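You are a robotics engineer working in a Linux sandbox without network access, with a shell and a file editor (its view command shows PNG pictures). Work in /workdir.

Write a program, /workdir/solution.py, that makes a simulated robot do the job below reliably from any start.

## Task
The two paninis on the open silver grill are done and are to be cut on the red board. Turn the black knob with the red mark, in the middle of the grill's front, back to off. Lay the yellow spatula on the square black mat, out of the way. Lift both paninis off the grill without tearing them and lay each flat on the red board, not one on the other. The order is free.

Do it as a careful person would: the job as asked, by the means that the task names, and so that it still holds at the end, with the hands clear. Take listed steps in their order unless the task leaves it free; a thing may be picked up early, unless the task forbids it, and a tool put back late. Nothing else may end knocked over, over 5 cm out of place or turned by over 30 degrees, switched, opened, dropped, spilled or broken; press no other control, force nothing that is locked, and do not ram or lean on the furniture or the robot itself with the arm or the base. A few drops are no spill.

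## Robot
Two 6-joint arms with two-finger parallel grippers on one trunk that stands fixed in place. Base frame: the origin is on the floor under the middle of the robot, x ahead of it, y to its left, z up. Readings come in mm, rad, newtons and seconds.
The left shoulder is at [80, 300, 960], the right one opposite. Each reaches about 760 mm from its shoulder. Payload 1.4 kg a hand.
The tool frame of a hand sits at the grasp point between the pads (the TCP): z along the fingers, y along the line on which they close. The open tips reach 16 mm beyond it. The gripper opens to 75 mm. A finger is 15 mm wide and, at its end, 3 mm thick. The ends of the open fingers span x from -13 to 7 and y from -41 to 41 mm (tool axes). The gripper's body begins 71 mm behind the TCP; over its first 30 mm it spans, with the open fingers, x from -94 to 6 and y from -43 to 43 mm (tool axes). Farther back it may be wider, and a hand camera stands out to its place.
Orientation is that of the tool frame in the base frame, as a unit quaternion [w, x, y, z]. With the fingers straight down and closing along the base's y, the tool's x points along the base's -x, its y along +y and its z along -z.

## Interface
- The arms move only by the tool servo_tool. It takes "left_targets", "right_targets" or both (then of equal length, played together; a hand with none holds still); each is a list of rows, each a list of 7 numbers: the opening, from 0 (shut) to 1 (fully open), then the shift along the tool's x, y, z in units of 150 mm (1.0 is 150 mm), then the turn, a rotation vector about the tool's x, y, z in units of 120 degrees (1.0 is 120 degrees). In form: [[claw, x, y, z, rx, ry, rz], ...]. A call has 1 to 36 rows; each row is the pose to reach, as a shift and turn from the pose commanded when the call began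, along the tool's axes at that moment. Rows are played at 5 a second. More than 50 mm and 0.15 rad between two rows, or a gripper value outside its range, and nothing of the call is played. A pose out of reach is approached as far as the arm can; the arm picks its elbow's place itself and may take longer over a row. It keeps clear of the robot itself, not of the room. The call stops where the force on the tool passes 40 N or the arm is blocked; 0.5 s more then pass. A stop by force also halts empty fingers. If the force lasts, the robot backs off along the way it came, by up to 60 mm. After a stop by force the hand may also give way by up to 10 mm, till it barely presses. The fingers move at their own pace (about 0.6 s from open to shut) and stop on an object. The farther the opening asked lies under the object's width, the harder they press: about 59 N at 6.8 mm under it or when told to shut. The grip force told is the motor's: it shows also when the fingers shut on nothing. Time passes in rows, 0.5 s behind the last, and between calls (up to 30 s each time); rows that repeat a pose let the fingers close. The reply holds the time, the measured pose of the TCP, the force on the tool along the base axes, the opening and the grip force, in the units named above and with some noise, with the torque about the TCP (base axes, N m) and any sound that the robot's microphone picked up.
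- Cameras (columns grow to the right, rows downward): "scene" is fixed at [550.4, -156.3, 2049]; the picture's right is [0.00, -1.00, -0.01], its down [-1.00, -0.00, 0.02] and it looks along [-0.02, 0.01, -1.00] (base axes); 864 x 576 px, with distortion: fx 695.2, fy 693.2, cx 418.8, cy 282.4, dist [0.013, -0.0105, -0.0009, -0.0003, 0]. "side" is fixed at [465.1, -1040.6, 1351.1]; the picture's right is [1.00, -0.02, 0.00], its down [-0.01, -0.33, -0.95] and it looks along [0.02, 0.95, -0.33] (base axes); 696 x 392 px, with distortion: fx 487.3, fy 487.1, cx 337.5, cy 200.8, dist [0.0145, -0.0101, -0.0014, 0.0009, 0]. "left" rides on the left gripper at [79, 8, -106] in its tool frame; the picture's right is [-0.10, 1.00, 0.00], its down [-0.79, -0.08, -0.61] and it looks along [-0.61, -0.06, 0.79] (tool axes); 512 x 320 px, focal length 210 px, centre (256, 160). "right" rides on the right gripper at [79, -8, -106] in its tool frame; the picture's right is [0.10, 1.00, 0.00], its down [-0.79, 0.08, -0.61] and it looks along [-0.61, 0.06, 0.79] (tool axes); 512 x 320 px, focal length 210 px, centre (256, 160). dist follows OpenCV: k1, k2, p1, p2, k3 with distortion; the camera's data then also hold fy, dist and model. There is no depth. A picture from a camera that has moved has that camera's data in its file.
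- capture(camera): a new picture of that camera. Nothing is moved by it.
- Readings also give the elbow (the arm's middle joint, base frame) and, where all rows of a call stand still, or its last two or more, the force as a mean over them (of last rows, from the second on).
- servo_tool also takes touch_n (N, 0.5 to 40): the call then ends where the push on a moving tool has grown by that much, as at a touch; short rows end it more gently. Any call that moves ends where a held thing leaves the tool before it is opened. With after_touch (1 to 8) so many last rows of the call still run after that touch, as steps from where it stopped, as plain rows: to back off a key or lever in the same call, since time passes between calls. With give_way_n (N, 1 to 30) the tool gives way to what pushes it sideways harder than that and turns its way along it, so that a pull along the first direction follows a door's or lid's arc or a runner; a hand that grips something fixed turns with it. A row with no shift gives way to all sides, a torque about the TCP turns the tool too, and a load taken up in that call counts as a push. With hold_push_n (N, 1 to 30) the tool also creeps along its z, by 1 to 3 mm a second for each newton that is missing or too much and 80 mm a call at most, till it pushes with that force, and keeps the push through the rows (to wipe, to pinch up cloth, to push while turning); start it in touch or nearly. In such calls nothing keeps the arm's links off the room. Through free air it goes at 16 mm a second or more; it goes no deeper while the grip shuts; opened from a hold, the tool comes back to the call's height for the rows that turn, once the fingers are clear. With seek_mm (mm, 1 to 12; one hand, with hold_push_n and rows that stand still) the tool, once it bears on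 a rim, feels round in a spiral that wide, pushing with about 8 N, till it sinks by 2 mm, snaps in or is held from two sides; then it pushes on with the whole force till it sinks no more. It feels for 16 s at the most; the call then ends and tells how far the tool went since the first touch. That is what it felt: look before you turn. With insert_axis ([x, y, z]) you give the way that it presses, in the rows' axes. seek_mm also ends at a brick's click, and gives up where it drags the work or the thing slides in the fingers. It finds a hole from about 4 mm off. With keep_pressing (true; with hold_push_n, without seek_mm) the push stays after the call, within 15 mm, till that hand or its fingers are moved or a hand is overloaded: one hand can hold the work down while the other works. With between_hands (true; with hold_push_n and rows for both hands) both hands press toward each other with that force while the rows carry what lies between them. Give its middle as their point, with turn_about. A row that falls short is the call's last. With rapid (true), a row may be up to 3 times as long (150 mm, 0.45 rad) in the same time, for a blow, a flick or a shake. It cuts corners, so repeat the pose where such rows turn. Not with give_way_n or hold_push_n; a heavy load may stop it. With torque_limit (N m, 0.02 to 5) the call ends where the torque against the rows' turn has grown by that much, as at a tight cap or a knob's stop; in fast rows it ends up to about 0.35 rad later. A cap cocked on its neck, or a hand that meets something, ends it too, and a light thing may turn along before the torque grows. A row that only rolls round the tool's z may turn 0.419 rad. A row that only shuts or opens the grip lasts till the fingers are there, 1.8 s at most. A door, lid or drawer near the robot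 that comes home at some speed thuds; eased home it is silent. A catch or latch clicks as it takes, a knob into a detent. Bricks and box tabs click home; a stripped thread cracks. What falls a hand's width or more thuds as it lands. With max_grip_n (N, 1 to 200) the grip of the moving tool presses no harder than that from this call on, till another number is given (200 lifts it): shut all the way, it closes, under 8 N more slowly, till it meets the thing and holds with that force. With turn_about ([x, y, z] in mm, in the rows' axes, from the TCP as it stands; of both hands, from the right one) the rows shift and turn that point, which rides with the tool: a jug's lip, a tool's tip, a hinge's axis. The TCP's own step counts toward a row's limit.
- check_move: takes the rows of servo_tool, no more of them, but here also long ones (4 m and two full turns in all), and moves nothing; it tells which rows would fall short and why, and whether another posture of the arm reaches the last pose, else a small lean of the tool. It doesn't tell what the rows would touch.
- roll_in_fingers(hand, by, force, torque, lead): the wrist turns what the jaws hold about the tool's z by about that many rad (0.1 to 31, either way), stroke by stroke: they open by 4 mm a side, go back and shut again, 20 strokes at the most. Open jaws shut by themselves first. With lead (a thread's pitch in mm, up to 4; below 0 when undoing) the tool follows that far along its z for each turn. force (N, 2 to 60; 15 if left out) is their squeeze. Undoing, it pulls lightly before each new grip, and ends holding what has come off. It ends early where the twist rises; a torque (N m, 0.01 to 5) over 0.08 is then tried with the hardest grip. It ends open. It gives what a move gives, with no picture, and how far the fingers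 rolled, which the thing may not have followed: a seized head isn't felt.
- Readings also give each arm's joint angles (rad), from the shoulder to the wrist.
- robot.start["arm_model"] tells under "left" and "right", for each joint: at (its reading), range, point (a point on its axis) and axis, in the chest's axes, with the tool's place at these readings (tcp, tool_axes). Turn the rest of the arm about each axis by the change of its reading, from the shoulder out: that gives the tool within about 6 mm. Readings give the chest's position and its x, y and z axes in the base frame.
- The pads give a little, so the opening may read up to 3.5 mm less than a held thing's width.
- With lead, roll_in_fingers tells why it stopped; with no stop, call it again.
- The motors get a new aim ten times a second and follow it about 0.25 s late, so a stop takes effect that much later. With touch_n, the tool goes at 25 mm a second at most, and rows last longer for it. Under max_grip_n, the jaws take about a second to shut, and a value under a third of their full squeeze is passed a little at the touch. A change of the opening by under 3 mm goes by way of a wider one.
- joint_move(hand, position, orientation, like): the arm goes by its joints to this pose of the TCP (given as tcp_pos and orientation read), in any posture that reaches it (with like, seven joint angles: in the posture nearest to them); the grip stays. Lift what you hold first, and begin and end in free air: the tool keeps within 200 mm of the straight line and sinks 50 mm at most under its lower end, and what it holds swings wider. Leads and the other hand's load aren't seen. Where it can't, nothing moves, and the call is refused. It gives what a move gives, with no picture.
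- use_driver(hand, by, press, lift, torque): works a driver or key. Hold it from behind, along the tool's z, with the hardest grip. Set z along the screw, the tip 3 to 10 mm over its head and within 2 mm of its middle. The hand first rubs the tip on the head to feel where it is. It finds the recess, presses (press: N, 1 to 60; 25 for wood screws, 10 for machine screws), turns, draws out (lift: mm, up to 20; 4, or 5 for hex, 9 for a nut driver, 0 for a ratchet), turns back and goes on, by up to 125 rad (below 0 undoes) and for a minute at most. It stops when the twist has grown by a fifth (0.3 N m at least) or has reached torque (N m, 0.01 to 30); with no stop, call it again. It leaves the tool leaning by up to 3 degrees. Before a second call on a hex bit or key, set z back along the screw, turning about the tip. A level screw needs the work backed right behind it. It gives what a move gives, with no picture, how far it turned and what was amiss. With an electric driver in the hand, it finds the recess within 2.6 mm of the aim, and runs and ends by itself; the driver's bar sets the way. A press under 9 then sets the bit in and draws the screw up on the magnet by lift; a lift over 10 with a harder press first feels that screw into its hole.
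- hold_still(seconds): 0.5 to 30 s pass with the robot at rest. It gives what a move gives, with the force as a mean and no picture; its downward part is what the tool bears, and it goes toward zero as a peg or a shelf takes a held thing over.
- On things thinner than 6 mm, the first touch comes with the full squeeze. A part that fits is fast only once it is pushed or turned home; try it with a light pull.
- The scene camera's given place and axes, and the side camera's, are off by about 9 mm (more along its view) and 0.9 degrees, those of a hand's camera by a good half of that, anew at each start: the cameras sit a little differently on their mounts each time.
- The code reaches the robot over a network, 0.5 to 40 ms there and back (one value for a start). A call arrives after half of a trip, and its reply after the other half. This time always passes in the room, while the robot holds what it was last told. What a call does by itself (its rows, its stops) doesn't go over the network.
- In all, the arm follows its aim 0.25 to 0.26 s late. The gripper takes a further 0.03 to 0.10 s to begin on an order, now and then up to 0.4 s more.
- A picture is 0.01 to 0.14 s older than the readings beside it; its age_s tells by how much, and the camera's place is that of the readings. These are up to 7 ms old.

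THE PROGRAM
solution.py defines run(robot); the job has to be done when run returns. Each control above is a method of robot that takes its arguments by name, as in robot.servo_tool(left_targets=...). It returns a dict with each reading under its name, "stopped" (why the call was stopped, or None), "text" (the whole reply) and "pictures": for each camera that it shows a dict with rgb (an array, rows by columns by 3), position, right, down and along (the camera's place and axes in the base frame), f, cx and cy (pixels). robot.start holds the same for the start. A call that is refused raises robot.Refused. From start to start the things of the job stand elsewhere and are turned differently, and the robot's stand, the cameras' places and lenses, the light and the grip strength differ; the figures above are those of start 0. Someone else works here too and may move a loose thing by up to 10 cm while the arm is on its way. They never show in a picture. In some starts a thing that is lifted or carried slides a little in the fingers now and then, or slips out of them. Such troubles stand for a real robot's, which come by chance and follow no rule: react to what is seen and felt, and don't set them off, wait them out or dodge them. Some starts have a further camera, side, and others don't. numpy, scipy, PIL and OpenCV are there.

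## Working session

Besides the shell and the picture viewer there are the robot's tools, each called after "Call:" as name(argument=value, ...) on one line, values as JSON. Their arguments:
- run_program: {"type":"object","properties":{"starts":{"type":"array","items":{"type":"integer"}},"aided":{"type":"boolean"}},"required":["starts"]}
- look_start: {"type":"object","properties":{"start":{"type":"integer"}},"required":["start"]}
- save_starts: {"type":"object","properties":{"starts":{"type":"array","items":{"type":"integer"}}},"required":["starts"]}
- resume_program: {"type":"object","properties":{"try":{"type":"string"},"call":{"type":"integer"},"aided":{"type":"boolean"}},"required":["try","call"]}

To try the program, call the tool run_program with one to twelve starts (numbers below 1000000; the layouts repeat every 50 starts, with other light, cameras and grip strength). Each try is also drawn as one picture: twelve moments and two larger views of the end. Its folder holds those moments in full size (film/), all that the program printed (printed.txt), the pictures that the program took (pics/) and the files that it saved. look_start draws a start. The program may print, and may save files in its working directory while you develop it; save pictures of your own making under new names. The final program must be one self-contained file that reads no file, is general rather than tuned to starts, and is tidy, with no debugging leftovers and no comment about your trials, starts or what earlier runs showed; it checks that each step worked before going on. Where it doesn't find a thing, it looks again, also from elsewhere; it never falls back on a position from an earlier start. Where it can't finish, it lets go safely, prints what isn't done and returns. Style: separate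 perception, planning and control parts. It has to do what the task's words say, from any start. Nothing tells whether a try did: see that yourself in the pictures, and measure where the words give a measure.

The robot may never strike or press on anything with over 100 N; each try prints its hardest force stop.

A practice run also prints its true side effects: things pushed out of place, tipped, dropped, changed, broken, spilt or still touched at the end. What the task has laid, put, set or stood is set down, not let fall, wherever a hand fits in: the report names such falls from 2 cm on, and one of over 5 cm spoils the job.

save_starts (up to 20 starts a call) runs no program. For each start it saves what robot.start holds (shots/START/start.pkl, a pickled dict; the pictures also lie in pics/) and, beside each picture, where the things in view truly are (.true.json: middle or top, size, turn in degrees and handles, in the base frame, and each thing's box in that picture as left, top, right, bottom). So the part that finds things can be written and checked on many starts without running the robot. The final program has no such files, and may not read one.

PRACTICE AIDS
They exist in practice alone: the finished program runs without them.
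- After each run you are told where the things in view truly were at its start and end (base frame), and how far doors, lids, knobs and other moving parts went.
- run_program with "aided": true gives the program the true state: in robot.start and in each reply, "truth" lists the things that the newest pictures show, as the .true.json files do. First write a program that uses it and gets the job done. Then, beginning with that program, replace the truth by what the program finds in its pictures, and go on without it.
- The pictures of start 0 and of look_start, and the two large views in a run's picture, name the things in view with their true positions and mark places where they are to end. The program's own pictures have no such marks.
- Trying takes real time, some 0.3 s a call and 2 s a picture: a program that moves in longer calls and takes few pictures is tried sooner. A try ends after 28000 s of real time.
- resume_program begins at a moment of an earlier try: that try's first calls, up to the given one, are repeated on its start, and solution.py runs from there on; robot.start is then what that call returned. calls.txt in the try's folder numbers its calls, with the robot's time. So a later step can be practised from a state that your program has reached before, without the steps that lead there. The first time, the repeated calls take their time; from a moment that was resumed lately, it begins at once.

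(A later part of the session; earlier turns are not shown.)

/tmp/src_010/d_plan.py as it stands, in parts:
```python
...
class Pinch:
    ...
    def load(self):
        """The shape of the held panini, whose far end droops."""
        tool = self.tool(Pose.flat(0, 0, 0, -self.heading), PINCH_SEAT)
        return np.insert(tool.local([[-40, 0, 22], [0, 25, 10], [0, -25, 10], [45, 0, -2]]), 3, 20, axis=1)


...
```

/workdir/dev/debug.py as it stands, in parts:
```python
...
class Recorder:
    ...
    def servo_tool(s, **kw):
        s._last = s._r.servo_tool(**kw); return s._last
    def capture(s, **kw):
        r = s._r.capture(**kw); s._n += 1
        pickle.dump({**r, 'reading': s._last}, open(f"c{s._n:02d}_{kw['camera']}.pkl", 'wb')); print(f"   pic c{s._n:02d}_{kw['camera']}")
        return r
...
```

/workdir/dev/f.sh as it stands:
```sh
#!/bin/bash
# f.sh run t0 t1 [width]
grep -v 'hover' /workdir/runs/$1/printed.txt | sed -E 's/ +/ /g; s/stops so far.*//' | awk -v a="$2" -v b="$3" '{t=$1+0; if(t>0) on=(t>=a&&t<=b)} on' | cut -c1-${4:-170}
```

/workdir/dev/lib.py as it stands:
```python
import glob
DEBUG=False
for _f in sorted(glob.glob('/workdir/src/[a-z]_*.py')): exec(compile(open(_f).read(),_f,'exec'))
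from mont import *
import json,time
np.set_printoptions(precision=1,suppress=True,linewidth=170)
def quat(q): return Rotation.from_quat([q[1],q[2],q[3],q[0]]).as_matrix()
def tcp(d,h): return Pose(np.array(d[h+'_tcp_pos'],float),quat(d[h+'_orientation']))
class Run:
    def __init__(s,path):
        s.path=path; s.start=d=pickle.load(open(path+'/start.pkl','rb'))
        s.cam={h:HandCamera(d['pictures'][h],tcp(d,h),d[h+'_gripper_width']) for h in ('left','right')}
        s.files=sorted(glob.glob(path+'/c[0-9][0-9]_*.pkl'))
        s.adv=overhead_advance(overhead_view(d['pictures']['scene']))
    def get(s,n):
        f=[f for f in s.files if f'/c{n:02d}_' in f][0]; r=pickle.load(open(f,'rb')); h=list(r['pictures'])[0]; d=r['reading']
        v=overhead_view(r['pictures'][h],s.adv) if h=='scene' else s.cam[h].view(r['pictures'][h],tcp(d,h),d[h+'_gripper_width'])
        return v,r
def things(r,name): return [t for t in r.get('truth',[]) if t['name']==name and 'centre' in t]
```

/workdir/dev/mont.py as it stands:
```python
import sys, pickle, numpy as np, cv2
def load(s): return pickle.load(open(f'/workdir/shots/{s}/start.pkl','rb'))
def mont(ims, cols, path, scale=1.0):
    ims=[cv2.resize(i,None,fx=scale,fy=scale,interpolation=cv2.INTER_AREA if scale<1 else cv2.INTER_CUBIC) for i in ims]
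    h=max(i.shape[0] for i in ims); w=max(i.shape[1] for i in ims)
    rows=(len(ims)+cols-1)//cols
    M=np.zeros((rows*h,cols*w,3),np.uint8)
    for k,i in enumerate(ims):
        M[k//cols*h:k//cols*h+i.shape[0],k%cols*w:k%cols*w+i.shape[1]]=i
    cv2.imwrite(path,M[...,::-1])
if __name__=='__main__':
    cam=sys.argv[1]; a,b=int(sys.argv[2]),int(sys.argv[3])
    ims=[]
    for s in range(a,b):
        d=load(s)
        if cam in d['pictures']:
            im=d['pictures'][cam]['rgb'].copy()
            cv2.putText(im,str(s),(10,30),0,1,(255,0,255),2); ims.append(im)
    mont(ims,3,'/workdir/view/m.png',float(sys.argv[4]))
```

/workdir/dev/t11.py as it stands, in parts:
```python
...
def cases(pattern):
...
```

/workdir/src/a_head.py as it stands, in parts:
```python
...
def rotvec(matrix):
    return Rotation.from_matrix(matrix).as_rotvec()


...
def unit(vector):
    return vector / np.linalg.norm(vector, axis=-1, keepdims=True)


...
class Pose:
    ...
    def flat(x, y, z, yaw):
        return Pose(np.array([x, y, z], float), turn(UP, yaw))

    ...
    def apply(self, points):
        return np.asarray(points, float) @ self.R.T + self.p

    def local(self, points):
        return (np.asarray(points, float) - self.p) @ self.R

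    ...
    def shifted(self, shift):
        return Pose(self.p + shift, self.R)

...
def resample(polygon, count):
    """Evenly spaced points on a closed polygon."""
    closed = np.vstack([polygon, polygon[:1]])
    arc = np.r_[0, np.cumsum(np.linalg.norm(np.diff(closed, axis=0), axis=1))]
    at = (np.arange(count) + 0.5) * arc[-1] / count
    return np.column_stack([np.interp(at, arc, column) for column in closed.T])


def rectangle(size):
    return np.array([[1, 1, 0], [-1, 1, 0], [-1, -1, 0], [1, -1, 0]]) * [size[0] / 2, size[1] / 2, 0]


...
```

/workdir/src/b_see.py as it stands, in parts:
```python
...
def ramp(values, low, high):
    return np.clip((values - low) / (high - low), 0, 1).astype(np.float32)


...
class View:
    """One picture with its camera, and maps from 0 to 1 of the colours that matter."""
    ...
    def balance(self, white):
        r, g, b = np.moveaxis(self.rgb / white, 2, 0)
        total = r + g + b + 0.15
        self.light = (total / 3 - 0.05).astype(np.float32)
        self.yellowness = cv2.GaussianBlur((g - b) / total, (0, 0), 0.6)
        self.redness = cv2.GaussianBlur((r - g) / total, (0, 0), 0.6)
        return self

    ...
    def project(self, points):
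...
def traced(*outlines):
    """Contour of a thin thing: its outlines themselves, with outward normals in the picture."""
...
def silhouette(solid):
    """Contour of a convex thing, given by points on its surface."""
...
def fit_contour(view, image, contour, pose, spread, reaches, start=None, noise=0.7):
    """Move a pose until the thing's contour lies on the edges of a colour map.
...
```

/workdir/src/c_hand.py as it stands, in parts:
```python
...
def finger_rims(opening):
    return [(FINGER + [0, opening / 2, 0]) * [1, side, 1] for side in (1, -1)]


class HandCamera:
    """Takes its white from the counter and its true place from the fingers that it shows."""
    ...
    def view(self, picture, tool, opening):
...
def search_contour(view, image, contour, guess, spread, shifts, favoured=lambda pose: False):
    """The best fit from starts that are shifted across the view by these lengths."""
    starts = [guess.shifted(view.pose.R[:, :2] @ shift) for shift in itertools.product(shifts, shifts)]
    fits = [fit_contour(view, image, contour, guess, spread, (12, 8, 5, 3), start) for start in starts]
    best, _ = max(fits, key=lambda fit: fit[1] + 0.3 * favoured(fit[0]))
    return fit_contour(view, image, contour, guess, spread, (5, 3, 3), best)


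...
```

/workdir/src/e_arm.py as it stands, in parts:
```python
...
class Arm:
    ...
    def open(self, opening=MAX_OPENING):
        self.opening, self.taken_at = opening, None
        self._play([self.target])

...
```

View /workdir/view/m.png

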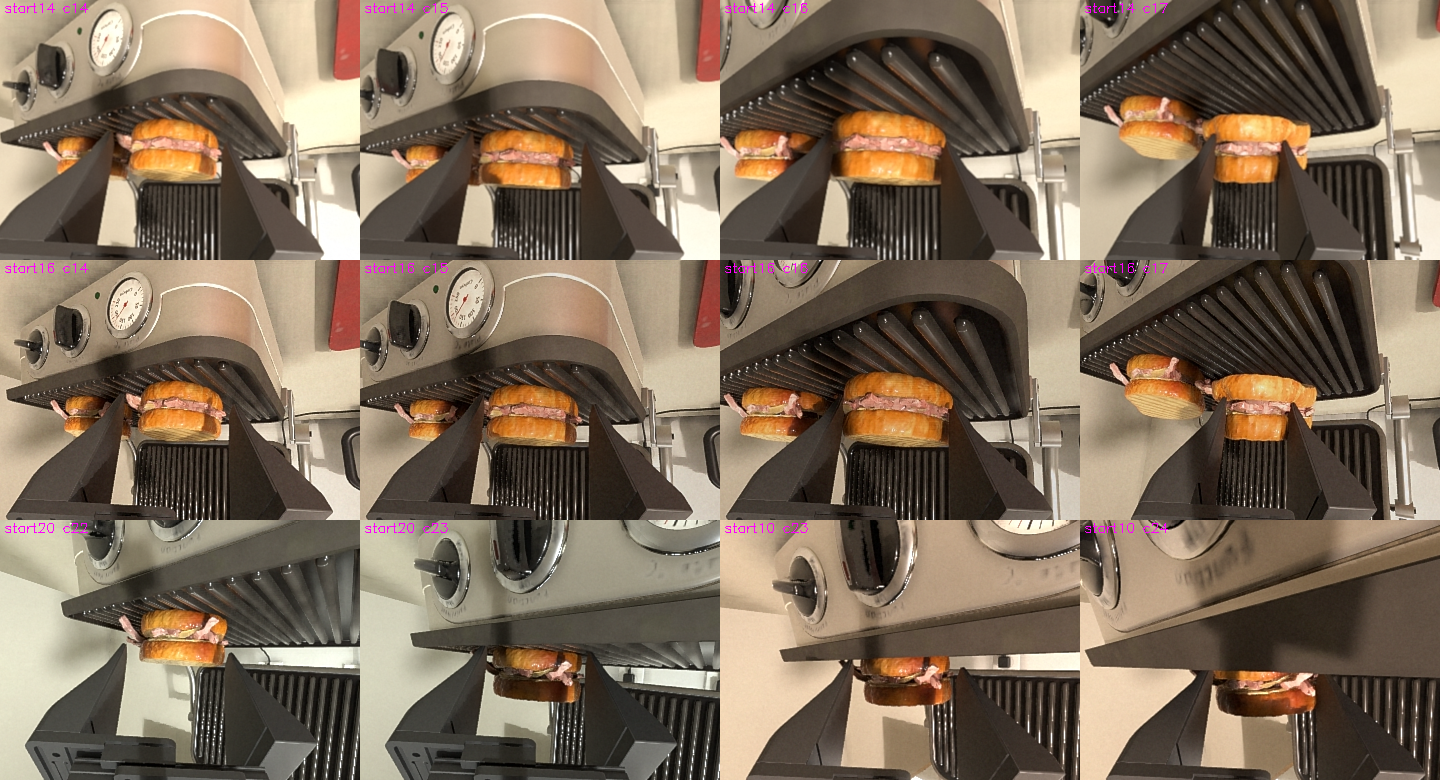

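```bash
cd /workdir/dev; cat > t15.py <<'EOF'
from lib import *
import re,sys
from t11 import cases
for pat in sys.argv[1:]:
  for path,r,g,hd,tilt,ns,true in cases(pat):
    if not ns or g.pose.p[2]<1000: continue
    L=open(path+'/printed.txt').read().split('\n'); n0=ns[0]
    i=[i for i,l in enumerate(L) if f'pic c{n0:02d}_' in l][0]
    w=next((re.search(r' w([\d.]+)',l).group(1) for l in L[i:i+12] if ' shut ' in l),'--')
    solid = np.vstack([g.outline + UP * z for z in (1.0, PANINI_THICKNESS - 1.0)])
    o=[]; guess=g.pose
    for n in (n0,n0+1,n0+2):
        try: v,rep=r.get(n)
        except Exception: continue
        if 'right' not in rep['pictures']: continue
        T=tcp(rep['reading'],'right')
        if n==n0+2: guess=guess.shifted(12*unit(T.R[:,2]*[1,1,0]))
        pose,sh=search_contour(v,v.bread,silhouette(solid),guess,(8,8,6,2,2,3),(-12,0,12))
        if n==n0: guess=Pose(pose.p,guess.R)
        tips=T.apply([FINGER[2]+[0,37,0],FINGER[2]-[0,37,0]]); h=pose.local(tips)[:,2]
        o.append(f"dz{pose.p[2]-1004:5.1f} sh{sh:.2f} tips{h.round().astype(int)} {tips[:,2].mean()-pose.p[2]:3.0f}")
    print(path[-11:],'AB'[int(g.pose.yaw<-46)],tilt,'w',w,' | '.join(o),flush=True)
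EOF
python3 t15.py '010_*' '011_*'
```

```text
010_start10 A 45 w 54.0 dz-10.8 sh0.76 tips[33 29]  34 | dz -8.6 sh0.78 tips[9 3]   4 | dz -8.9 sh0.74 tips[6 2]   4
010_start10 B 55 w 58.0 dz-13.9 sh0.79 tips[43 39]  43 | dz-13.1 sh0.94 tips[9 2]   6 | dz  1.5 sh0.66 tips[-5 -9]  -8
010_start11 A 45 w 57.0 dz  4.4 sh0.84 tips[19 22]  19 | dz  1.0 sh0.85 tips[7 9]   9 | dz -0.3 sh0.70 tips[7 7]   8
010_start11 B 50 w 58.2 dz  1.9 sh0.90 tips[19 22]  23 | dz -1.5 sh0.71 tips[5 6]   5 | dz  1.2 sh0.66 tips[3 4]   2
010_start12 A 45 w 56.8 dz  5.0 sh0.88 tips[19 18]  18 | dz  4.2 sh0.82 tips[4 3]   2 | dz  3.4 sh0.76 tips[9 7]   7
010_start12 B 55 w 58.9 dz  3.8 sh0.75 tips[22 23]  22 | dz  1.3 sh0.82 tips[6 5]   4 | dz  1.6 sh0.68 tips[6 4]   4
010_start13 A 45 w 54.8 dz 10.5 sh0.89 tips[15 16]  12 | dz  7.5 sh0.94 tips[7 8]   8 | dz  7.5 sh0.70 tips[9 8]   9
010_start13 B 55 w 60.3 dz  9.6 sh0.83 tips[20 19]  20 | dz  7.7 sh0.80 tips[7 8]   6 | dz  7.8 sh0.85 tips[6 6]   5
/010_start4 A 45 w 57.1 dz -4.9 sh0.75 tips[26 28]  29 | dz -5.5 sh0.78 tips[2 4]   3 | dz -5.1 sh0.69 tips[5 5]   5
/010_start4 B 55 w 60.7 dz -6.0 sh0.84 tips[34 39]  37 | dz -7.6 sh0.91 tips[3 5]   4 | dz -7.9 sh0.78 tips[3 4]   4
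/010_start7 A 45 w 56.4 dz 11.6 sh0.86 tips[11 12]  10 | dz  9.8 sh0.88 tips[8 8]   6 | dz  8.9 sh0.87 tips[7 6]   7
/010_start7 B 55 w 60.1 dz  9.0 sh0.97 tips[18 20]  20 | dz  7.0 sh0.86 tips[4 4]   3 | dz  9.4 sh0.82 tips[4 3]   2
/010_start8 A 45 w 58.1 dz  0.2 sh0.82 tips[22 24]  24 | dz  0.0 sh0.91 tips[5 8]   7 | dz  0.1 sh0.78 tips[4 7]   6
/010_start8 B 55 w 61.9 dz  0.2 sh0.79 tips[26 30]  28 | dz -2.9 sh0.86 tips[4 5]   5 | dz -2.6 sh0.80 tips[4 7]   5
/010_start9 A 45 w 57.7 dz  8.4 sh0.86 tips[13 17]  14 | dz  6.2 sh0.89 tips[1 4]   3 | dz  6.5 sh0.86 tips[4 8]   6
/010_start9 B 55 w 58.8 dz  7.4 sh0.91 tips[17 22]  21 | dz  5.7 sh0.84 tips[ 8 12]   8 | dz  5.7 sh0.69 tips[6 9]   8
011_start14 A 45 w 46.9 dz  6.2 sh0.81 tips[18 18]  18 | dz  5.8 sh0.80 tips[4 4]   5 | dz  4.7 sh0.72 tips[10 11]   9
011_start14 B 55 w 59.2 dz  5.9 sh0.83 tips[27 28]  25 | dz  2.9 sh0.73 tips[12 10]  10 | dz  5.4 sh0.79 tips[9 8]   7
011_start15 A 45 w 44.0 dz 17.3 sh0.91 tips[ 8 12]   8 | dz 14.8 sh0.84 tips[11 12]   9 | dz 14.6 sh0.73 tips[ 9 12]   9
011_start15 A 50 w 50.0 dz 18.7 sh0.90 tips[ 8 10]   5 | dz 15.5 sh0.86 tips[6 8]   8 | dz 14.7 sh0.86 tips[ 8 11]  11
011_start15 B 50 w 60.8 dz 14.1 sh0.72 tips[11 13]  13 | dz 13.8 sh0.86 tips[4 6]   4 | dz 14.0 sh0.73 tips[5 7]   6
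011_start16 A 45 w 47.1 dz 11.3 sh0.91 tips[22 24]  20 | dz  9.8 sh0.88 tips[14 14]  10 | dz  8.9 sh0.77 tips[13 12]  11
011_start16 B 55 w 58.6 dz 10.2 sh0.92 tips[24 23]  25 | dz 10.6 sh0.84 tips[7 7]   5 | dz  9.5 sh0.79 tips[8 8]   7
011_start17 A 45 w 45.6 dz  3.8 sh0.91 tips[21 23]  22 | dz  1.4 sh0.80 tips[3 5]   5 | dz  2.2 sh0.73 tips[ 8 10]   9
011_start17 A 50 w 60.3 dz  3.3 sh0.84 tips[27 29]  27 | dz  0.9 sh0.86 tips[5 6]   6 | dz  1.8 sh0.79 tips[10 10]  10
011_start17 B 55 w 59.6 dz  3.9 sh0.81 tips[27 29]  29 | dz  1.2 sh0.81 tips[ 8 10]   7 | dz  2.6 sh0.73 tips[ 7 11]   9
011_start18 A 45 w 58.2 dz -2.0 sh0.80 tips[25 26]  27 | dz -2.4 sh0.82 tips[ 8 10]   9 | dz -2.9 sh0.75 tips[10 12]  11
011_start18 B 55 w 59.4 dz -3.2 sh0.76 tips[31 33]  36 | dz -3.5 sh0.78 tips[5 8]   5 | dz -2.1 sh0.70 tips[ 5 10]   7
011_start19 A 45 w 50.0 dz 16.6 sh0.88 tips[12 16]   8 | dz 16.3 sh0.85 tips[10 13]   5 | dz 16.3 sh0.64 tips[12 15]  10
011_start19 B 55 w 60.7 dz 15.2 sh0.67 tips[12 13]  14 | dz 16.3 sh0.74 tips[7 8]   6 | dz 15.0 sh0.69 tips[ 5 10]   7
011_start20 A 45 w 52.1 dz -8.9 sh0.88 tips[33 34]  34 | dz-10.4 sh0.94 tips[12 12]  11 | dz -8.8 sh0.91 tips[10 10]  10
011_start20 B 55 w -- dz -7.6 sh0.93 tips[37 38]  41 | dz -9.5 sh0.80 tips[11 11]  10
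011_start20 B 55 w 56.4 dz -6.8 sh0.85 tips[36 38]  39 | dz-10.7 sh0.80 tips[12 13]  12 | dz -8.8 sh0.72 tips[11 14]  12
011_start21 A 45 w 51.8 dz 10.1 sh0.91 tips[10 12]  10 | dz  8.0 sh0.93 tips[5 6]   5 | dz  8.9 sh0.73 tips[ 8 10]   8
011_start21 B 55 w 59.8 dz  9.4 sh0.90 tips[21 22]  23 | dz  8.5 sh0.96 tips[8 9]   7 | dz  7.9 sh0.79 tips[6 8]   6
011_start22 A 45 w 56.6 dz  7.3 sh0.82 tips[23 25]  23 | dz  5.8 sh0.89 tips[5 8]   6 | dz  5.2 sh0.79 tips[ 7 10]   8
011_start22 B 55 w 59.5 dz  4.7 sh0.92 tips[26 30]  30 | dz  2.3 sh0.85 tips[ 7 10]   8 | dz  3.7 sh0.51 tips[ 8 12]  10
011_start23 A 45 w 54.9 dz  8.6 sh0.88 tips[15 19]  14 | dz  6.6 sh0.80 tips[6 8]   6 | dz  6.2 sh0.80 tips[ 7 10]   8
011_start23 B 55 w 60.1 dz  5.6 sh0.79 tips[21 24]  23 | dz  2.8 sh0.75 tips[ 8 11]   8 | dz  5.9 sh0.74 tips[6 9]   6
011_start24 A 45 w 56.3 dz -5.6 sh0.76 tips[33 34]  36 | dz -7.1 sh0.85 tips[5 6]   6 | dz -6.0 sh0.79 tips[10  9]   9
011_start24 B 55 w 59.5 dz -6.0 sh0.88 tips[35 35]  37 | dz -7.7 sh0.85 tips[8 7]   7 | dz -8.1 sh0.77 tips[8 8]   9
011_start25 A 50 w 53.6 dz  7.2 sh0.93 tips[21 19]  21 | dz  4.0 sh0.88 tips[8 6]   8 | dz  4.2 sh0.81 tips[11  7]   9
011_start25 B 60 w 58.1 dz  5.6 sh0.86 tips[36 34]  36 | dz  8.8 sh0.81 tips[7 4]   3 | dz  4.8 sh0.78 tips[13 11]  10
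```

```bash
cd /workdir; grep -n "11[3-9]\.[0-9] s" runs/011_start20/calls.txt; python3 - <<'EOF'
import pickle
for s in ('011_start20','010_start10'):
    d=pickle.load(open(f'runs/{s}/start.pkl','rb')); print({k:v['position'] for k,v in d['pictures'].items()})
EOF
cat > solution.py <<'EOF'
import numpy as np, pickle
from scipy.spatial.transform import Rotation
def show(tag, r):
    print(tag, r['time'], r['right_tcp_pos'], r['right_joint angles'], r['right_force'], r['right_moment'], r.get('stopped'))
def run(robot):
    r = robot.start; show('start', r)
    w, x, y, z = r['right_orientation']; R = Rotation.from_quat([x, y, z, w]).as_matrix()
    h = R[:, 2] * [1, 1, 0]; h = R.T @ (h / np.linalg.norm(h)); up = R.T @ np.array([0, 0, 1.0])
    for i in range(5):
        r = robot.servo_tool(right_targets=[[1, *(h * 8 / 150), 0, 0, 0]]); show(i, r)
    for c in ('scene', 'side', 'right'):
        try: robot.capture(camera=c)
        except Exception as e: print(e)
    for i in range(4):
        r = robot.servo_tool(right_targets=[[1, *(up * 4 / 150), 0, 0, 0]]); show('up', r)
EOF
```

```text
73:73 113.5 s servo_tool
74:74 113.6 s capture
75:75 114.5 s servo_tool
76:76 115.2 s servo_tool
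77:77 115.3 s capture
78:78 116.4 s servo_tool
79:79 117.1 s servo_tool
80:80 118.4 s servo_tool
81:81 119.2 s servo_tool
{'scene': array([ 606.2, -324. , 2068. ]), 'right': array([ 154.5, -470.2, 1139.3]), 'left': array([ 225.3,  309.9, 1139.5]), 'side': array([  490.8, -1032.4,  1501.4])}
{'scene': array([ 677.8, -173.9, 2077.8]), 'right': array([ 156.5, -467.6, 1140.7]), 'left': array([ 226.1,  307.6, 1139.2]), 'side': array([ 554.9,  839.2, 1292.6])}
```

Call:
resume_program(try="011_start20", call=77, aided=true)

```text
start 20: the program ran to its end; ended at 122 s after 12 calls; force stops 0; side effects: panini is still touched; picture: runs/014_start20/film.png
truly, at the start (base frame, mm): function dial middle [512.0, -518.0, 957.0], turned to 80.5 degrees (shut 0.0, open 80.0); high heat spatula middle [550.0, -181.0, 936.0], turned -90.0 degrees; table mat top [447.0, 156.0, 916.0], turned -158.0 degrees; panini middle [620.0, -457.0, 1024.0]; board top [550.0, -180.0, 921.0], turned 0.0 degrees; panini middle [616.0, -590.0, 1024.0]; table mat middle [447.0, 156.0, 913.0], turned -158.0 degrees; heat dial middle [512.0, -590.0, 956.0], turned to 216.0 degrees (shut 0.0, open 216.0); dinner plate middle [550.0, 600.0, 922.0], turned -90.0 degrees; top right drawer unit drawer middle [542.0, -590.0, 778.0], slid to 0.0 (shut 0.0, open 475.0); panini grill middle [650.0, -520.0, 974.0], turned -90.0 degrees; left cabinet drawer middle [542.0, 555.0, 778.0], slid to 0.0 (shut 0.0, open 475.0); plastic board middle [550.0, -180.0, 915.0], turned 0.0 degrees
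truly, at the end (base frame, mm): function dial middle [512.0, -518.0, 957.0], turned to -0.3 degrees (shut 0.0, open 80.0); high heat spatula middle [436.0, 136.0, 932.0], turned -112.0 degrees; table mat top [447.0, 156.0, 916.0], turned -158.0 degrees; panini middle [633.0, -178.0, 941.0]; board top [551.0, -179.0, 921.0], turned 0.0 degrees; panini middle [635.0, -599.0, 1024.0]; panini grill middle [650.0, -520.0, 974.0], turned -90.0 degrees; heat dial middle [512.0, -590.0, 956.0], turned to 216.0 degrees (shut 0.0, open 216.0); drip drawer middle [660.0, -632.0, 929.0], slid to 0.0 (shut 0.0, open 95.0); upper grill plate middle [819.0, -520.0, 1140.0], turned to 1.1 degrees (shut 0.0, open 21.0); grill lid middle [841.0, -520.0, 1204.0], turned to 90.0 degrees (shut 0.0, open 90.0); dinner plate middle [550.0, 600.0, 922.0], turned -90.0 degrees; plastic board middle [551.0, -179.0, 915.0], turned 0.0 degrees; left cabinet drawer middle [542.0, 555.0, 778.0], slid to 0.0 (shut 0.0, open 475.0); table mat middle [447.0, 156.0, 913.0], turned -158.0 degrees; panini grill cord middle [1001.0, -650.0, 947.0]
truly, parts that move: function dial turns from 0 (shut) to 80 (open) degrees: 80.5 at the start, -0.8 to 80.5 on the way, -0.3 at the end; heat dial turns from 0 (shut) to 216 (open) degrees: 216 at the start, 216 to 216 on the way, 216 at the end; top right drawer unit drawer slides from 0 (shut) to 475 (open) mm: 0 at the start, 0 to 0 on the way, 0 at the end; left cabinet drawer slides from 0 (shut) to 475 (open) mm: 0 at the start, 0 to 0 on the way, 0 at the end; drip drawer slides from 0 (shut) to 95 (open) mm: 0 at the start, 0 to 0 on the way, 0 at the end; second right drawer unit drawer slides from 0 (shut) to 475 (open) mm: 0 at the start, 0 to 0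 on the way, 0 at the end; upper grill plate turns from 0 (shut) to 21 (open) degrees: 2.6 at the start, 1.1 to 2.6 on the way, 1.1 at the end; grill lid turns from 0 (shut) to 90 (open) degrees: 90 at the start, 90 to 90 on the way, 90 at the end
start 115.3 [559.6, -534.0, 1017.6] [-0.36, 0.454, 0.0, 1.374, 0.387, 1.897, 0.241] [-3.6, 1.0, -0.4] [0.06, 0.04, 0.07] None
0 116.0 [564.1, -537.1, 1016.6] [-0.363, 0.482, 0.0, 1.332, 0.408, 1.894, 0.239] [-10.7, 4.6, -3.1] [-0.12, 0.03, -0.1] None
1 116.7 [567.8, -537.5, 1017.1] [-0.363, 0.504, 0.0, 1.29, 0.438, 1.887, 0.239] [-7.1, 3.9, -0.8] [-0.04, 0.12, -0.08] None
2 117.4 [575.9, -538.3, 1017.8] [-0.363, 0.536, 0.0, 1.237, 0.459, 1.873, 0.239] [-8.1, 5.2, 0.2] [-0.03, 0.12, -0.17] None
3 118.2 [581.0, -538.7, 1018.4] [-0.363, 0.565, 0.0, 1.185, 0.49, 1.862, 0.237] [-8.4, 6.6, -0.5] [-0.02, 0.19, -0.2] None
4 118.9 [588.3, -539.3, 1019.0] [-0.365, 0.599, 0.0, 1.127, 0.515, 1.848, 0.237] [-10.2, 7.9, 1.4] [-0.02, 0.24, -0.21] None
up 119.7 [592.7, -539.7, 1020.2] [-0.365, 0.613, 0.0, 1.103, 0.52, 1.841, 0.237] [-12.8, 9.2, -2.0] [-0.07, 0.02, -0.17] None
up 120.4 [590.9, -551.7, 1019.0] [-0.38, 0.628, 0.0, 1.084, 0.522, 1.852, 0.234] [-6.8, 3.7, -2.5] [0.09, 0.05, -0.02] None
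up 121.3 [592.0, -553.2, 1021.8] [-0.38, 0.634, 0.0, 1.068, 0.527, 1.857, 0.232] [-12.8, 4.9, -5.7] [0.07, -0.11, 0.02] None
up 122.0 [591.1, -556.1, 1026.2] [-0.386, 0.635, 0.0, 1.051, 0.538, 1.859, 0.229] [-5.5, 3.4, -2.2] [0.04, -0.09, 0.03] None
```

```bash
cd /workdir; python3 - <<'EOF'
import cv2,glob,numpy as np
ims=[]
for f in sorted(glob.glob('runs/014_start20/pics/*.png'))[-2:]:
    im=cv2.imread(f); print(f,im.shape)
    if 'side' in f: h,w=im.shape[:2]; im=im[h//2-70:h//2+110,w//2-110:w//2+180]
    ims.append(cv2.resize(im,(870,int(870*im.shape[0]/im.shape[1])),interpolation=cv2.INTER_CUBIC))
cv2.imwrite('view/m.png',np.vstack(ims))
EOF
```

```text
runs/014_start20/pics/103_side.png (392, 696, 3)
runs/014_start20/pics/104_right.png (320, 512, 3)
```

View /workdir/view/m.png

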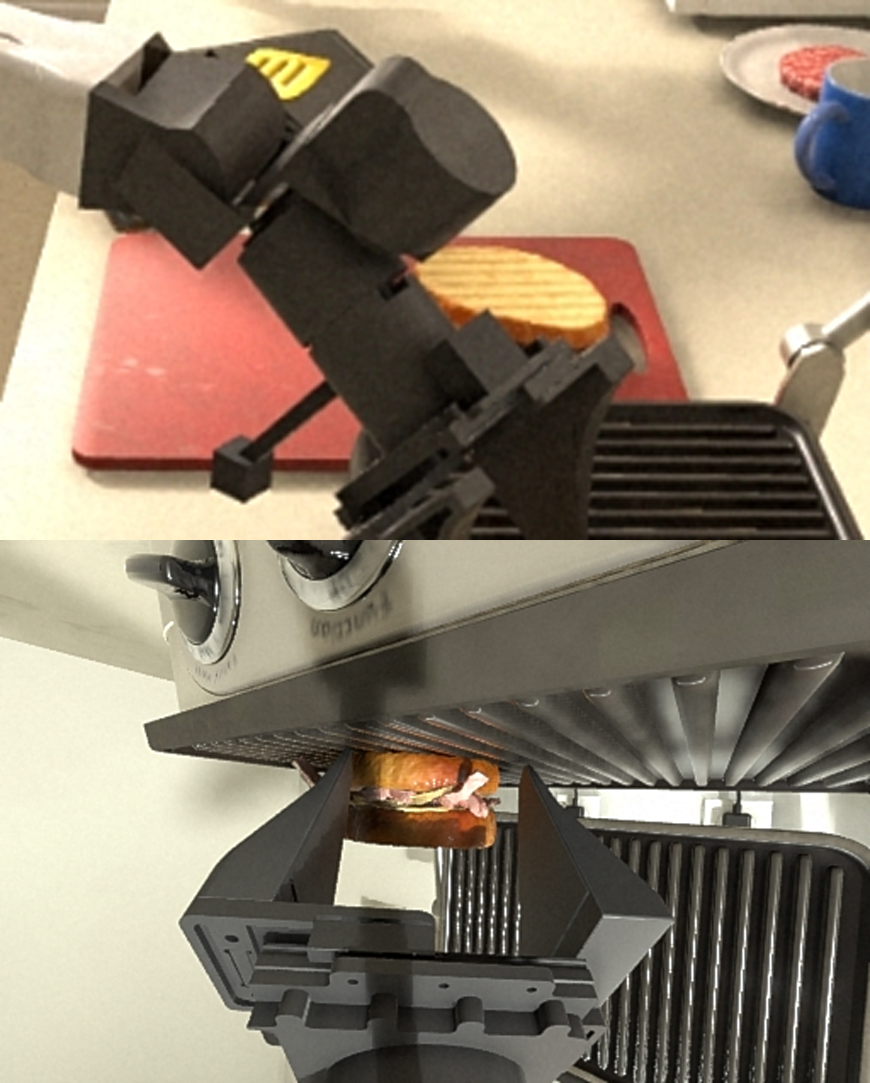

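```bash
cd /workdir/dev; cat > t16.py <<'EOF'
from lib import *
import re,sys
from t11 import cases
ims=[]
for pat,k in (('011_start20',1),('010_start10',1),('011_start18',1)):
    path,r,g,hd,tilt,ns,true=list(cases(pat))[k]
    solid = np.vstack([g.outline + UP * z for z in (1.0, PANINI_THICKNESS - 1.0)])
    guess=g.pose
    for n in (ns[0],ns[0]+1):
        v,rep=r.get(n); T=tcp(rep['reading'],'right')
        pose,sh=search_contour(v,v.bread,silhouette(solid),guess,(8,8,6,2,2,3),(-12,0,12))
        K=3; im=cv2.resize(v.rgb,None,fx=K,fy=K,interpolation=cv2.INTER_CUBIC)
        def draw(P,col,closed=True): cv2.polylines(im,[((v.project(P)+0.5)*K*16-8).astype(np.int32)],closed,col,1,cv2.LINE_AA,4)
        draw(pose.apply(silhouette(solid)(v,pose)[0]),(0,255,0))
        for rim in finger_rims(74.6): draw(T.apply(rim),(0,200,255))
        plate=Pose.flat(*(true[:2]+np.array([34,70])+(pose.p-true)[:2]*1),pose.p[2],0)
        draw(plate.apply(resample(rectangle(PLATE_SIZE),200)),(255,0,255))
        print(pat,n,r.cam['right'].mount_shift,np.degrees(rotvec(pose.R@g.pose.R.T)),pose.p-g.pose.p,v.pose.p)
        ims.append(im[60*K:230*K,130*K:370*K])
mont(ims,2,'/workdir/view/m.png',0.9)
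EOF
python3 t16.py
```

```text
011_start20 22 [0. 0. 0.] [2.1 1.7 0.2] [-3.   4.4 -7.6] [ 447.9 -445.  1045.4]
011_start20 23 [0. 0. 0.] [-0.8 -1.7 -0.3] [ 2.9 -1.1 -8.5] [ 458.1 -448.6 1010.2]
010_start10 22 [-7.4 -3.4 -1.7] [-1.5  3.1 -1. ] [ -0.6  -1.  -13.9] [ 441.8 -432.4 1040.8]
010_start10 23 [-7.4 -3.4 -1.7] [-4.1  2.6 -2.4] [  5.9  -7.  -12. ] [ 450.3 -440.8 1002. ]
011_start18 22 [-0.6  4.4 -0.2] [ 3.2  0.7 -0.4] [-6.4  3.5 -3.2] [ 449.2 -435.7 1050.9]
011_start18 23 [-0.6  4.4 -0.2] [ 0.4 -2.7 -0.6] [-0.8 -5.4 -2.3] [ 457.6 -441.6 1020.2]
```

View /workdir/view/m.png

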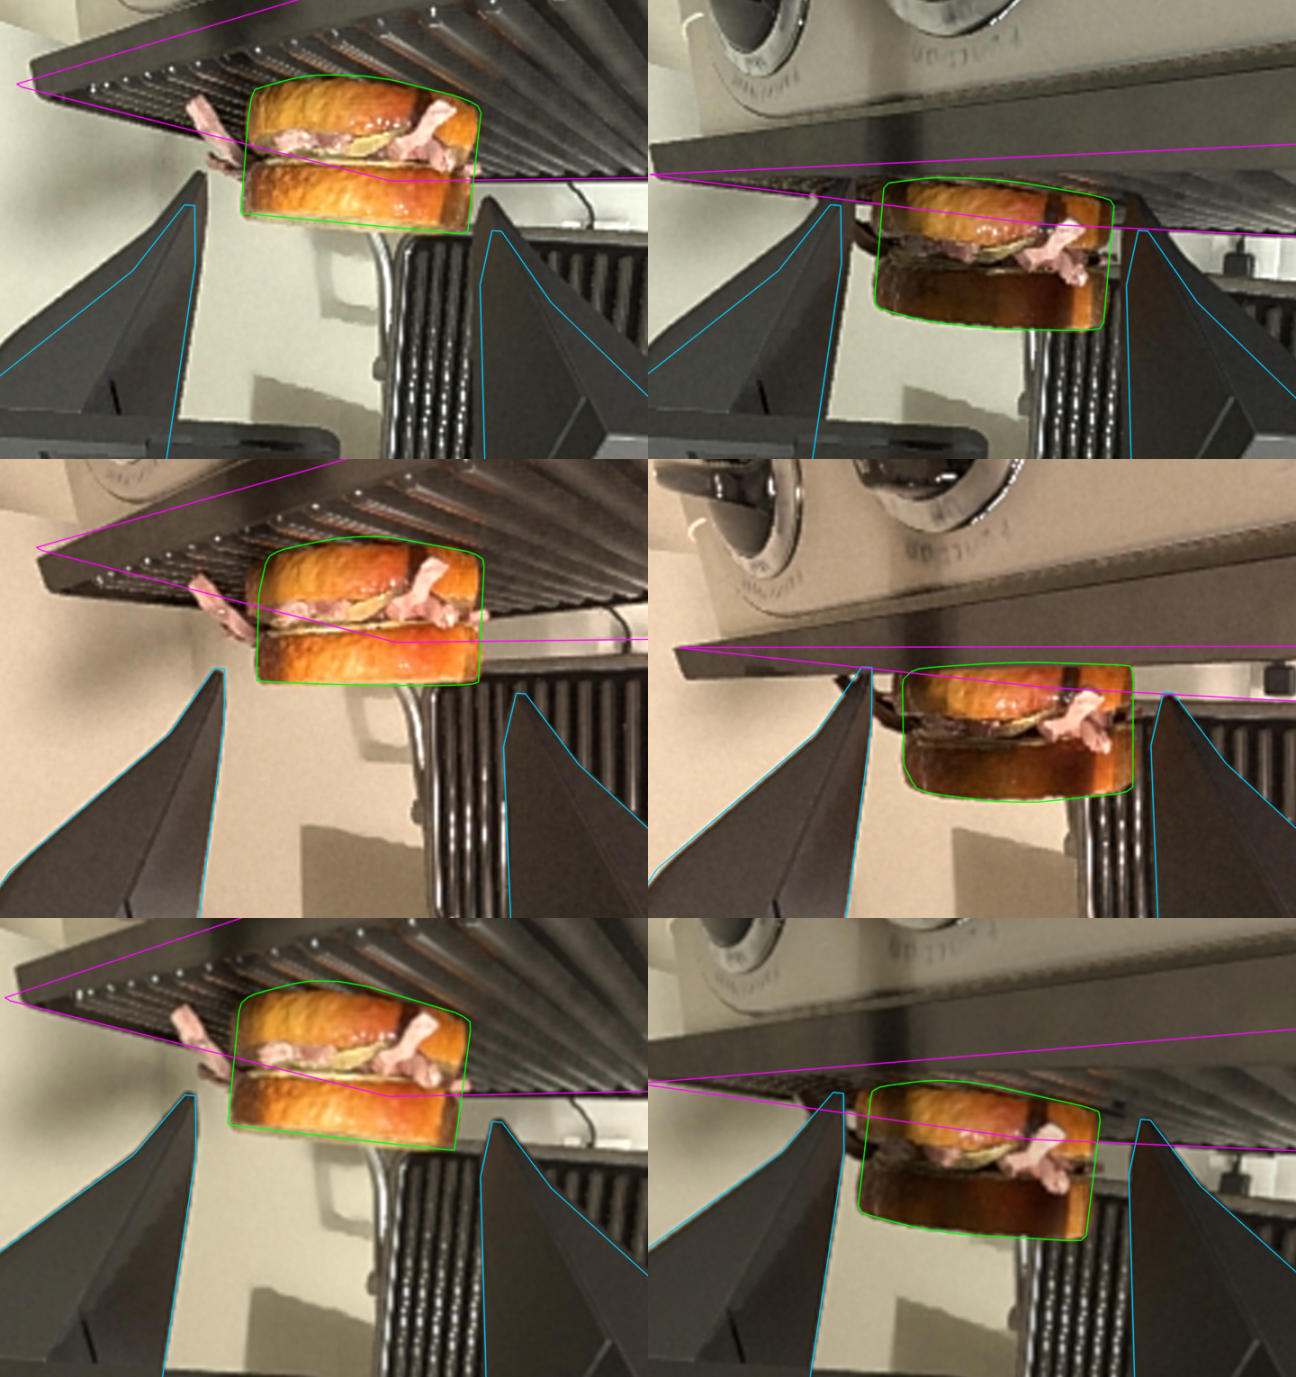

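```bash
cd /workdir; echo 19; dev/f.sh 011_start19 120 190 200 | grep -v 'pic\|settle' | sed -E 's/ F\[[^]]*\] M\[[^]]*\]//' | grep -n 'SCENE\|PINCH\|share\|shut\|open\|left the\| P[0-9]' | cut -c1-175 | head -30; echo 21; dev/f.sh 011_start21 38 100 230 | grep 'SCENE\|left the' | cut -c1-150; cd dev; cat > t17.py <<'EOF'
from lib import *
bad=[];ims=[]
S=[(f'shot{s}',load(s)) for s in range(40)]
for name,d in S:
    o=[]
    for h in ('right','left'):
        tool=tcp(d,h); op=d[h+'_gripper_width']; c=HandCamera(d['pictures'][h],tool,op); view=View(d['pictures'][h]).balance(c.white)
        fingers = traced(*[resample(rim, 80) for rim in finger_rims(op)])
        seen, share = fit_contour(view, ramp(view.light, 0.75, 0.15), fingers, tool,(4, 4, 4, 0.1, 0.1, 0.1), (16, 12, 8, 5, 3, 3))
        o.append(f"{share:.2f}")
        if share<0.55: bad.append((name,h,share,(tool.p - seen.p) @ view.pose.R)); ims.append(np.hstack([view.rgb,(np.dstack([ramp(view.light, 0.75, 0.15)]*3)*255).astype(np.uint8)]))
    print(name[4:],*o,end=' | ')
print(); [print(b) for b in bad]
mont(ims[:6],2,'/workdir/view/m.png',0.65)
EOF
python3 t17.py
```

```text
19
1:122.8 r travel n21 p[ 557 -259 1060] e[ 112.5 -113.9 66.6] 5.0d w29.6 g0.1 S614,-176,937/-83.0/1 P554,-248,941 stopped in row 12 (right hand): the held thing left the tool; 
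2:paninis: stopped in row 12 (right hand): the held thing left the tool; the commanded pose is now the measured one
3:123.9 r open n1 p[ 558 -260 1058] e[ 0.8 -0.8 -3. ] 0.4d w75.1 g0.0 
7:SCENE G [ 635 -530 1004]-0 B [ 541 -186 921]-0 M [532 187 916]2 S [ 606 -183 916]97 -382 [('[ 609 -596 1004]-55', -347), ('[ 547 -254 921]-75', -4)]
8:PINCH Pinch(hand='right', heading=15, tilt=45) [ 546.9 -253.7 921. ] -74.61241376838747
10: panini share 0.90 [ 4.5 19.2 2.7] farther -12.6 [ 2.7 -3.1 0.3]
13:137.5 r move n5 p[ 541 -214 946] e[0.1 0.6 2. ] 0.5d w75.1 g0.1 P562,-258,941 
14:139.7 r shut n2 p[ 542 -214 945] e[1.3 0.4 0.4] 0.7d w58.5 g5.5 P563,-259,941 
15:141.9 r move n8 p[ 536 -202 992] e[ 2.9 -0.6 -2.4] 0.9d w55.1 g5.2 P557,-249,977 
16:144.8 r travel n10 p[ 463 -187 984] e[ -2. -2. -10.] 2.3d w55.1 g5.2 P499,-221,962 
17:148.3 r move n9 p[ 467 -184 951] e[ 2.3 1.8 12.1] 2.2d w55.1 g4.5 P506,-217,941 
18:149.3 r open n1 p[ 467 -183 951] e[ 2.2 2. 11.9] 2.2d w75.1 g0.1 
21:SCENE G [ 635 -530 1004]-0 B [ 541 -186 921]-0 M [532 187 916]2 S [ 606 -183 916]97 -382 [('[ 609 -596 1004]-55', -348), ('[ 501 -221 921]-45', 38)]
22:PINCH Pinch(hand='right', heading=10, tilt=55) [ 608.6 -595.8 1004. ] -54.833912134252905
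24: panini share 0.70 [-1.8 8.8 14.8] farther -8.8 [ 1.1 1.1 -0. ]
27:162.4 r move n5 p[ 592 -567 1039] e[ 1.9 1.9 -0.3] 0.2d w75.1 g0.0 P632,-603,1024 
28:164.2 r shut n2 p[ 593 -569 1040] e[3.2 0.2 0.6] 0.3d w60.7 g5.5 P634,-604,1024 
29:166.8 r move n8 p[ 574 -557 1082] e[-5. 1.6 -7.2] 1.9d w54.4 g5.5 P611,-595,1048 
30:173.9 r travel n30 p[ 416 -130 1000] e[ 5.3 -3.1 7.3] 1.7d w45.9 g5.6 S593,-104,933/-86.0/2 P479,-201,941 P483,-132,970 
31:177.0 r move n7 p[ 417 -121 966] e[ 5.9 6.1 15.3] 3.1d w42.5 g5.1 P480,-199,943 P486,-122,954 
32:178.6 r open n1 p[ 418 -121 972] e[ 7.5 6.3 20.4] 4.0d w74.7 g0.0 P479,-201,941 P488,-120,955 right hand out of reach, approached as far as the arm can: row 1 (row 1: the a
33:180.2 r move n5 p[ 358 -142 990] e[-13.9 -4.2 -32.3] 1.7d w74.7 g0.1 P487,-120,955 
35:180.9 r open n1 p[ 347 -146 964] e[-11.3 -4.7 -26.2] 1.2d w74.7 g0.1 
39:SCENE G [ 635 -528 1004]-0 B [ 541 -187 921]-0 M [532 187 916]2 S [ 585 -109 916]93 -308 [('[ 499 -115 921]-26', 15), ('[ 476 -209 921]2', 14)]
21
44.0 r travel n11 p[504 -45 986] e[ 18.4 -34.6 2. ] 6.0d F[0 0 1] M[ 3 -3 3] w0.0 g0.0 S511,-134,937/-74.0/0 stopped in row 10 (right hand): the held 
spatula: stopped in row 10 (right hand): the held thing left the tool; the commanded pose is now the measured one
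SCENE G [ 640 -523 1004]0 B [ 547 -184 921]-0 M [481 161 916]84 S [ 508 -135 916]105 -285 [('[ 615 -595 1004]-56', -349), ('[ 617 -460 1004]-35', -200
SCENE G [ 640 -523 1004]0 B [ 547 -185 921]-0 M [481 161 916]84 S [451 -44 918]118 -186 [('[ 618 -460 1004]-35', -200), ('[ 615 -595 1004]-55', -348)]
93.5 l travel n11 p[494 120 971] e[ 1.4 -26.1 -4.7] 2.0d F[-3 2 -2] M[ 2 0 -2] w0.0 g38.8 S490,63,934/-56.0/1 stopped in row 11 (left hand): the held 
spatula: stopped in row 11 (left hand): the held thing left the tool; the commanded pose is now the measured one
0 0.62 0.58 | 1 0.64 0.26 | 2 0.63 0.22 | 3 0.62 0.21 | 4 0.64 0.41 | 5 0.57 0.26 | 6 0.45 0.17 | 7 0.63 0.34 | 8 0.64 0.17 | 9 0.63 0.40 | 10 0.66 0.21 | 11 0.66 0.21 | 12 0.63 0.24 | 13 0.64 0.21 | 14 0.64 0.12 | 15 0.62 0.26 | 16 0.63 0.22 | 17 0.62 0.39 | 18 0.59 0.22 | 19 0.64 0.21 | 20 0.38 0.42 | 21 0.62 0.22 | 22 0.62 0.28 | 23 0.66 0.18 | 24 0.42 0.20 | 25 0.62 0.66 | 26 0.31 0.38 | 27 0.64 0.19 | 28 0.63 0.27 | 29 0.66 0.21 | 30 0.64 0.49 | 31 0.64 0.21 | 32 0.64 0.39 | 33 0.65 0.19 | 34 0.60 0.44 | 35 0.66 0.23 | 36 0.62 0.24 | 37 0.64 0.19 | 38 0.62 0.24 | 39 0.66 0.19 | 
('shot1', 'left', np.float64(0.2625), array([1.9, 3.5, 4.8]))
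('shot2', 'left', np.float64(0.21875), array([-4.6, -0.2, -1. ]))
('shot3', 'left', np.float64(0.20625), array([ 0.2, -1.7,  3.3]))
('shot4', 'left', np.float64(0.40625), array([ 7.7, -1.9, -2.6]))
('shot5', 'left', np.float64(0.25625), array([-0.4,  3.2, -0.5]))
('shot6', 'right', np.float64(0.45), array([-2.1, -2.7, -5.4]))
('shot6', 'left', np.float64(0.175), array([ 2. , -3.5,  1. ]))
('shot7', 'left', np.float64(0.3375), array([ 7.6, -0. ,  0.8]))
('shot8', 'left', np.float64(0.17088607594936708), array([ 0.4, -4.6,  5.4]))
('shot9', 'left', np.float64(0.4), array([ -6.6, -11.1,  -5.1]))
('shot10', 'left', np.float64(0.2125), array([-3.9, -3.7, -1.9]))
('shot11', 'left', np.float64(0.20625), array([4.2, 4.5, 4.8]))
('shot12', 'left', np.float64(0.24375), array([ 1.1, -2.4, -6. ]))
('shot13', 'left', np.float64(0.2125), array([ 0.1, -0.2, -4.3]))
('shot14', 'left', np.float64(0.11875), array([-2.6, -3. ,  1.1]))
('shot15', 'left', np.float64(0.25625), array([1.3, 1.5, 4. ]))
('shot16', 'left', np.float64(0.21875), array([4.1, 0.1, 3.3]))
('shot17', 'left', np.float64(0.39375), array([-0.3, -3.9, -4.8]))
('shot18', 'left', np.float64(0.21875), array([-2.5,  5.2,  6.4]))
('shot19', 'left', np.float64(0.2125), array([ 3. , -0.4, -4.9]))
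('shot20', 'right', np.float64(0.38125), array([-0.9,  6.5,  0.1]))
('shot20', 'left', np.float64(0.425), array([-2.5, -1. ,  3.4]))
('shot21', 'left', np.float64(0.21875), array([-1.6, -4.1,  0.8]))
('shot22', 'left', np.float64(0.28125), array([-1.2, -3.7, -5.8]))
('shot23', 'left', np.float64(0.18125), array([ 0.2, -3.5, -3.4]))
('shot24', 'right', np.float64(0.425), array([ 0.2, -2.6, -0.6]))
('shot24', 'left', np.float64(0.2), array([ 0.3,  0. , -2.1]))
('shot26', 'right', np.float64(0.3125), array([-1.4, -0.7,  0.9]))
('shot26', 'left', np.float64(0.375), array([ 1.5, -3.6, -7.5]))
('shot27', 'left', np.float64(0.1875), array([ 1.3, -0.8,  0.6]))
('shot28', 'left', np.float64(0.26875), array([1.7, 0.8, 6.1]))
('shot29', 'left', np.float64(0.20625), array([2.1, 5. , 1. ]))
('shot30', 'left', np.float64(0.4875), array([ 1.7, -6.3, -1.6]))
('shot31', 'left', np.float64(0.20625), array([-0.7,  4.3, -0.2]))
('shot32', 'left', np.float64(0.39375), array([-3.3, -4.5,  1.2]))
('shot33', 'left', np.float64(0.1875), array([ 4. , -4.5,  2. ]))
('shot34', 'left', np.float64(0.4375), array([-0.2, -1.6, -3.5]))
('shot35', 'left', np.float64(0.225), array([-8.6,  0.2, -0.5]))
('shot36', 'left', np.float64(0.24375), array([-2.4,  4.8,  9.1]))
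('shot37', 'left', np.float64(0.1875), array([-2.7, -2.9, -1.8]))
('shot38', 'left', np.float64(0.2375), array([-0.1, -1.4, -1.1]))
('shot39', 'left', np.float64(0.19375), array([-0.1,  0.5, -4.4]))
```

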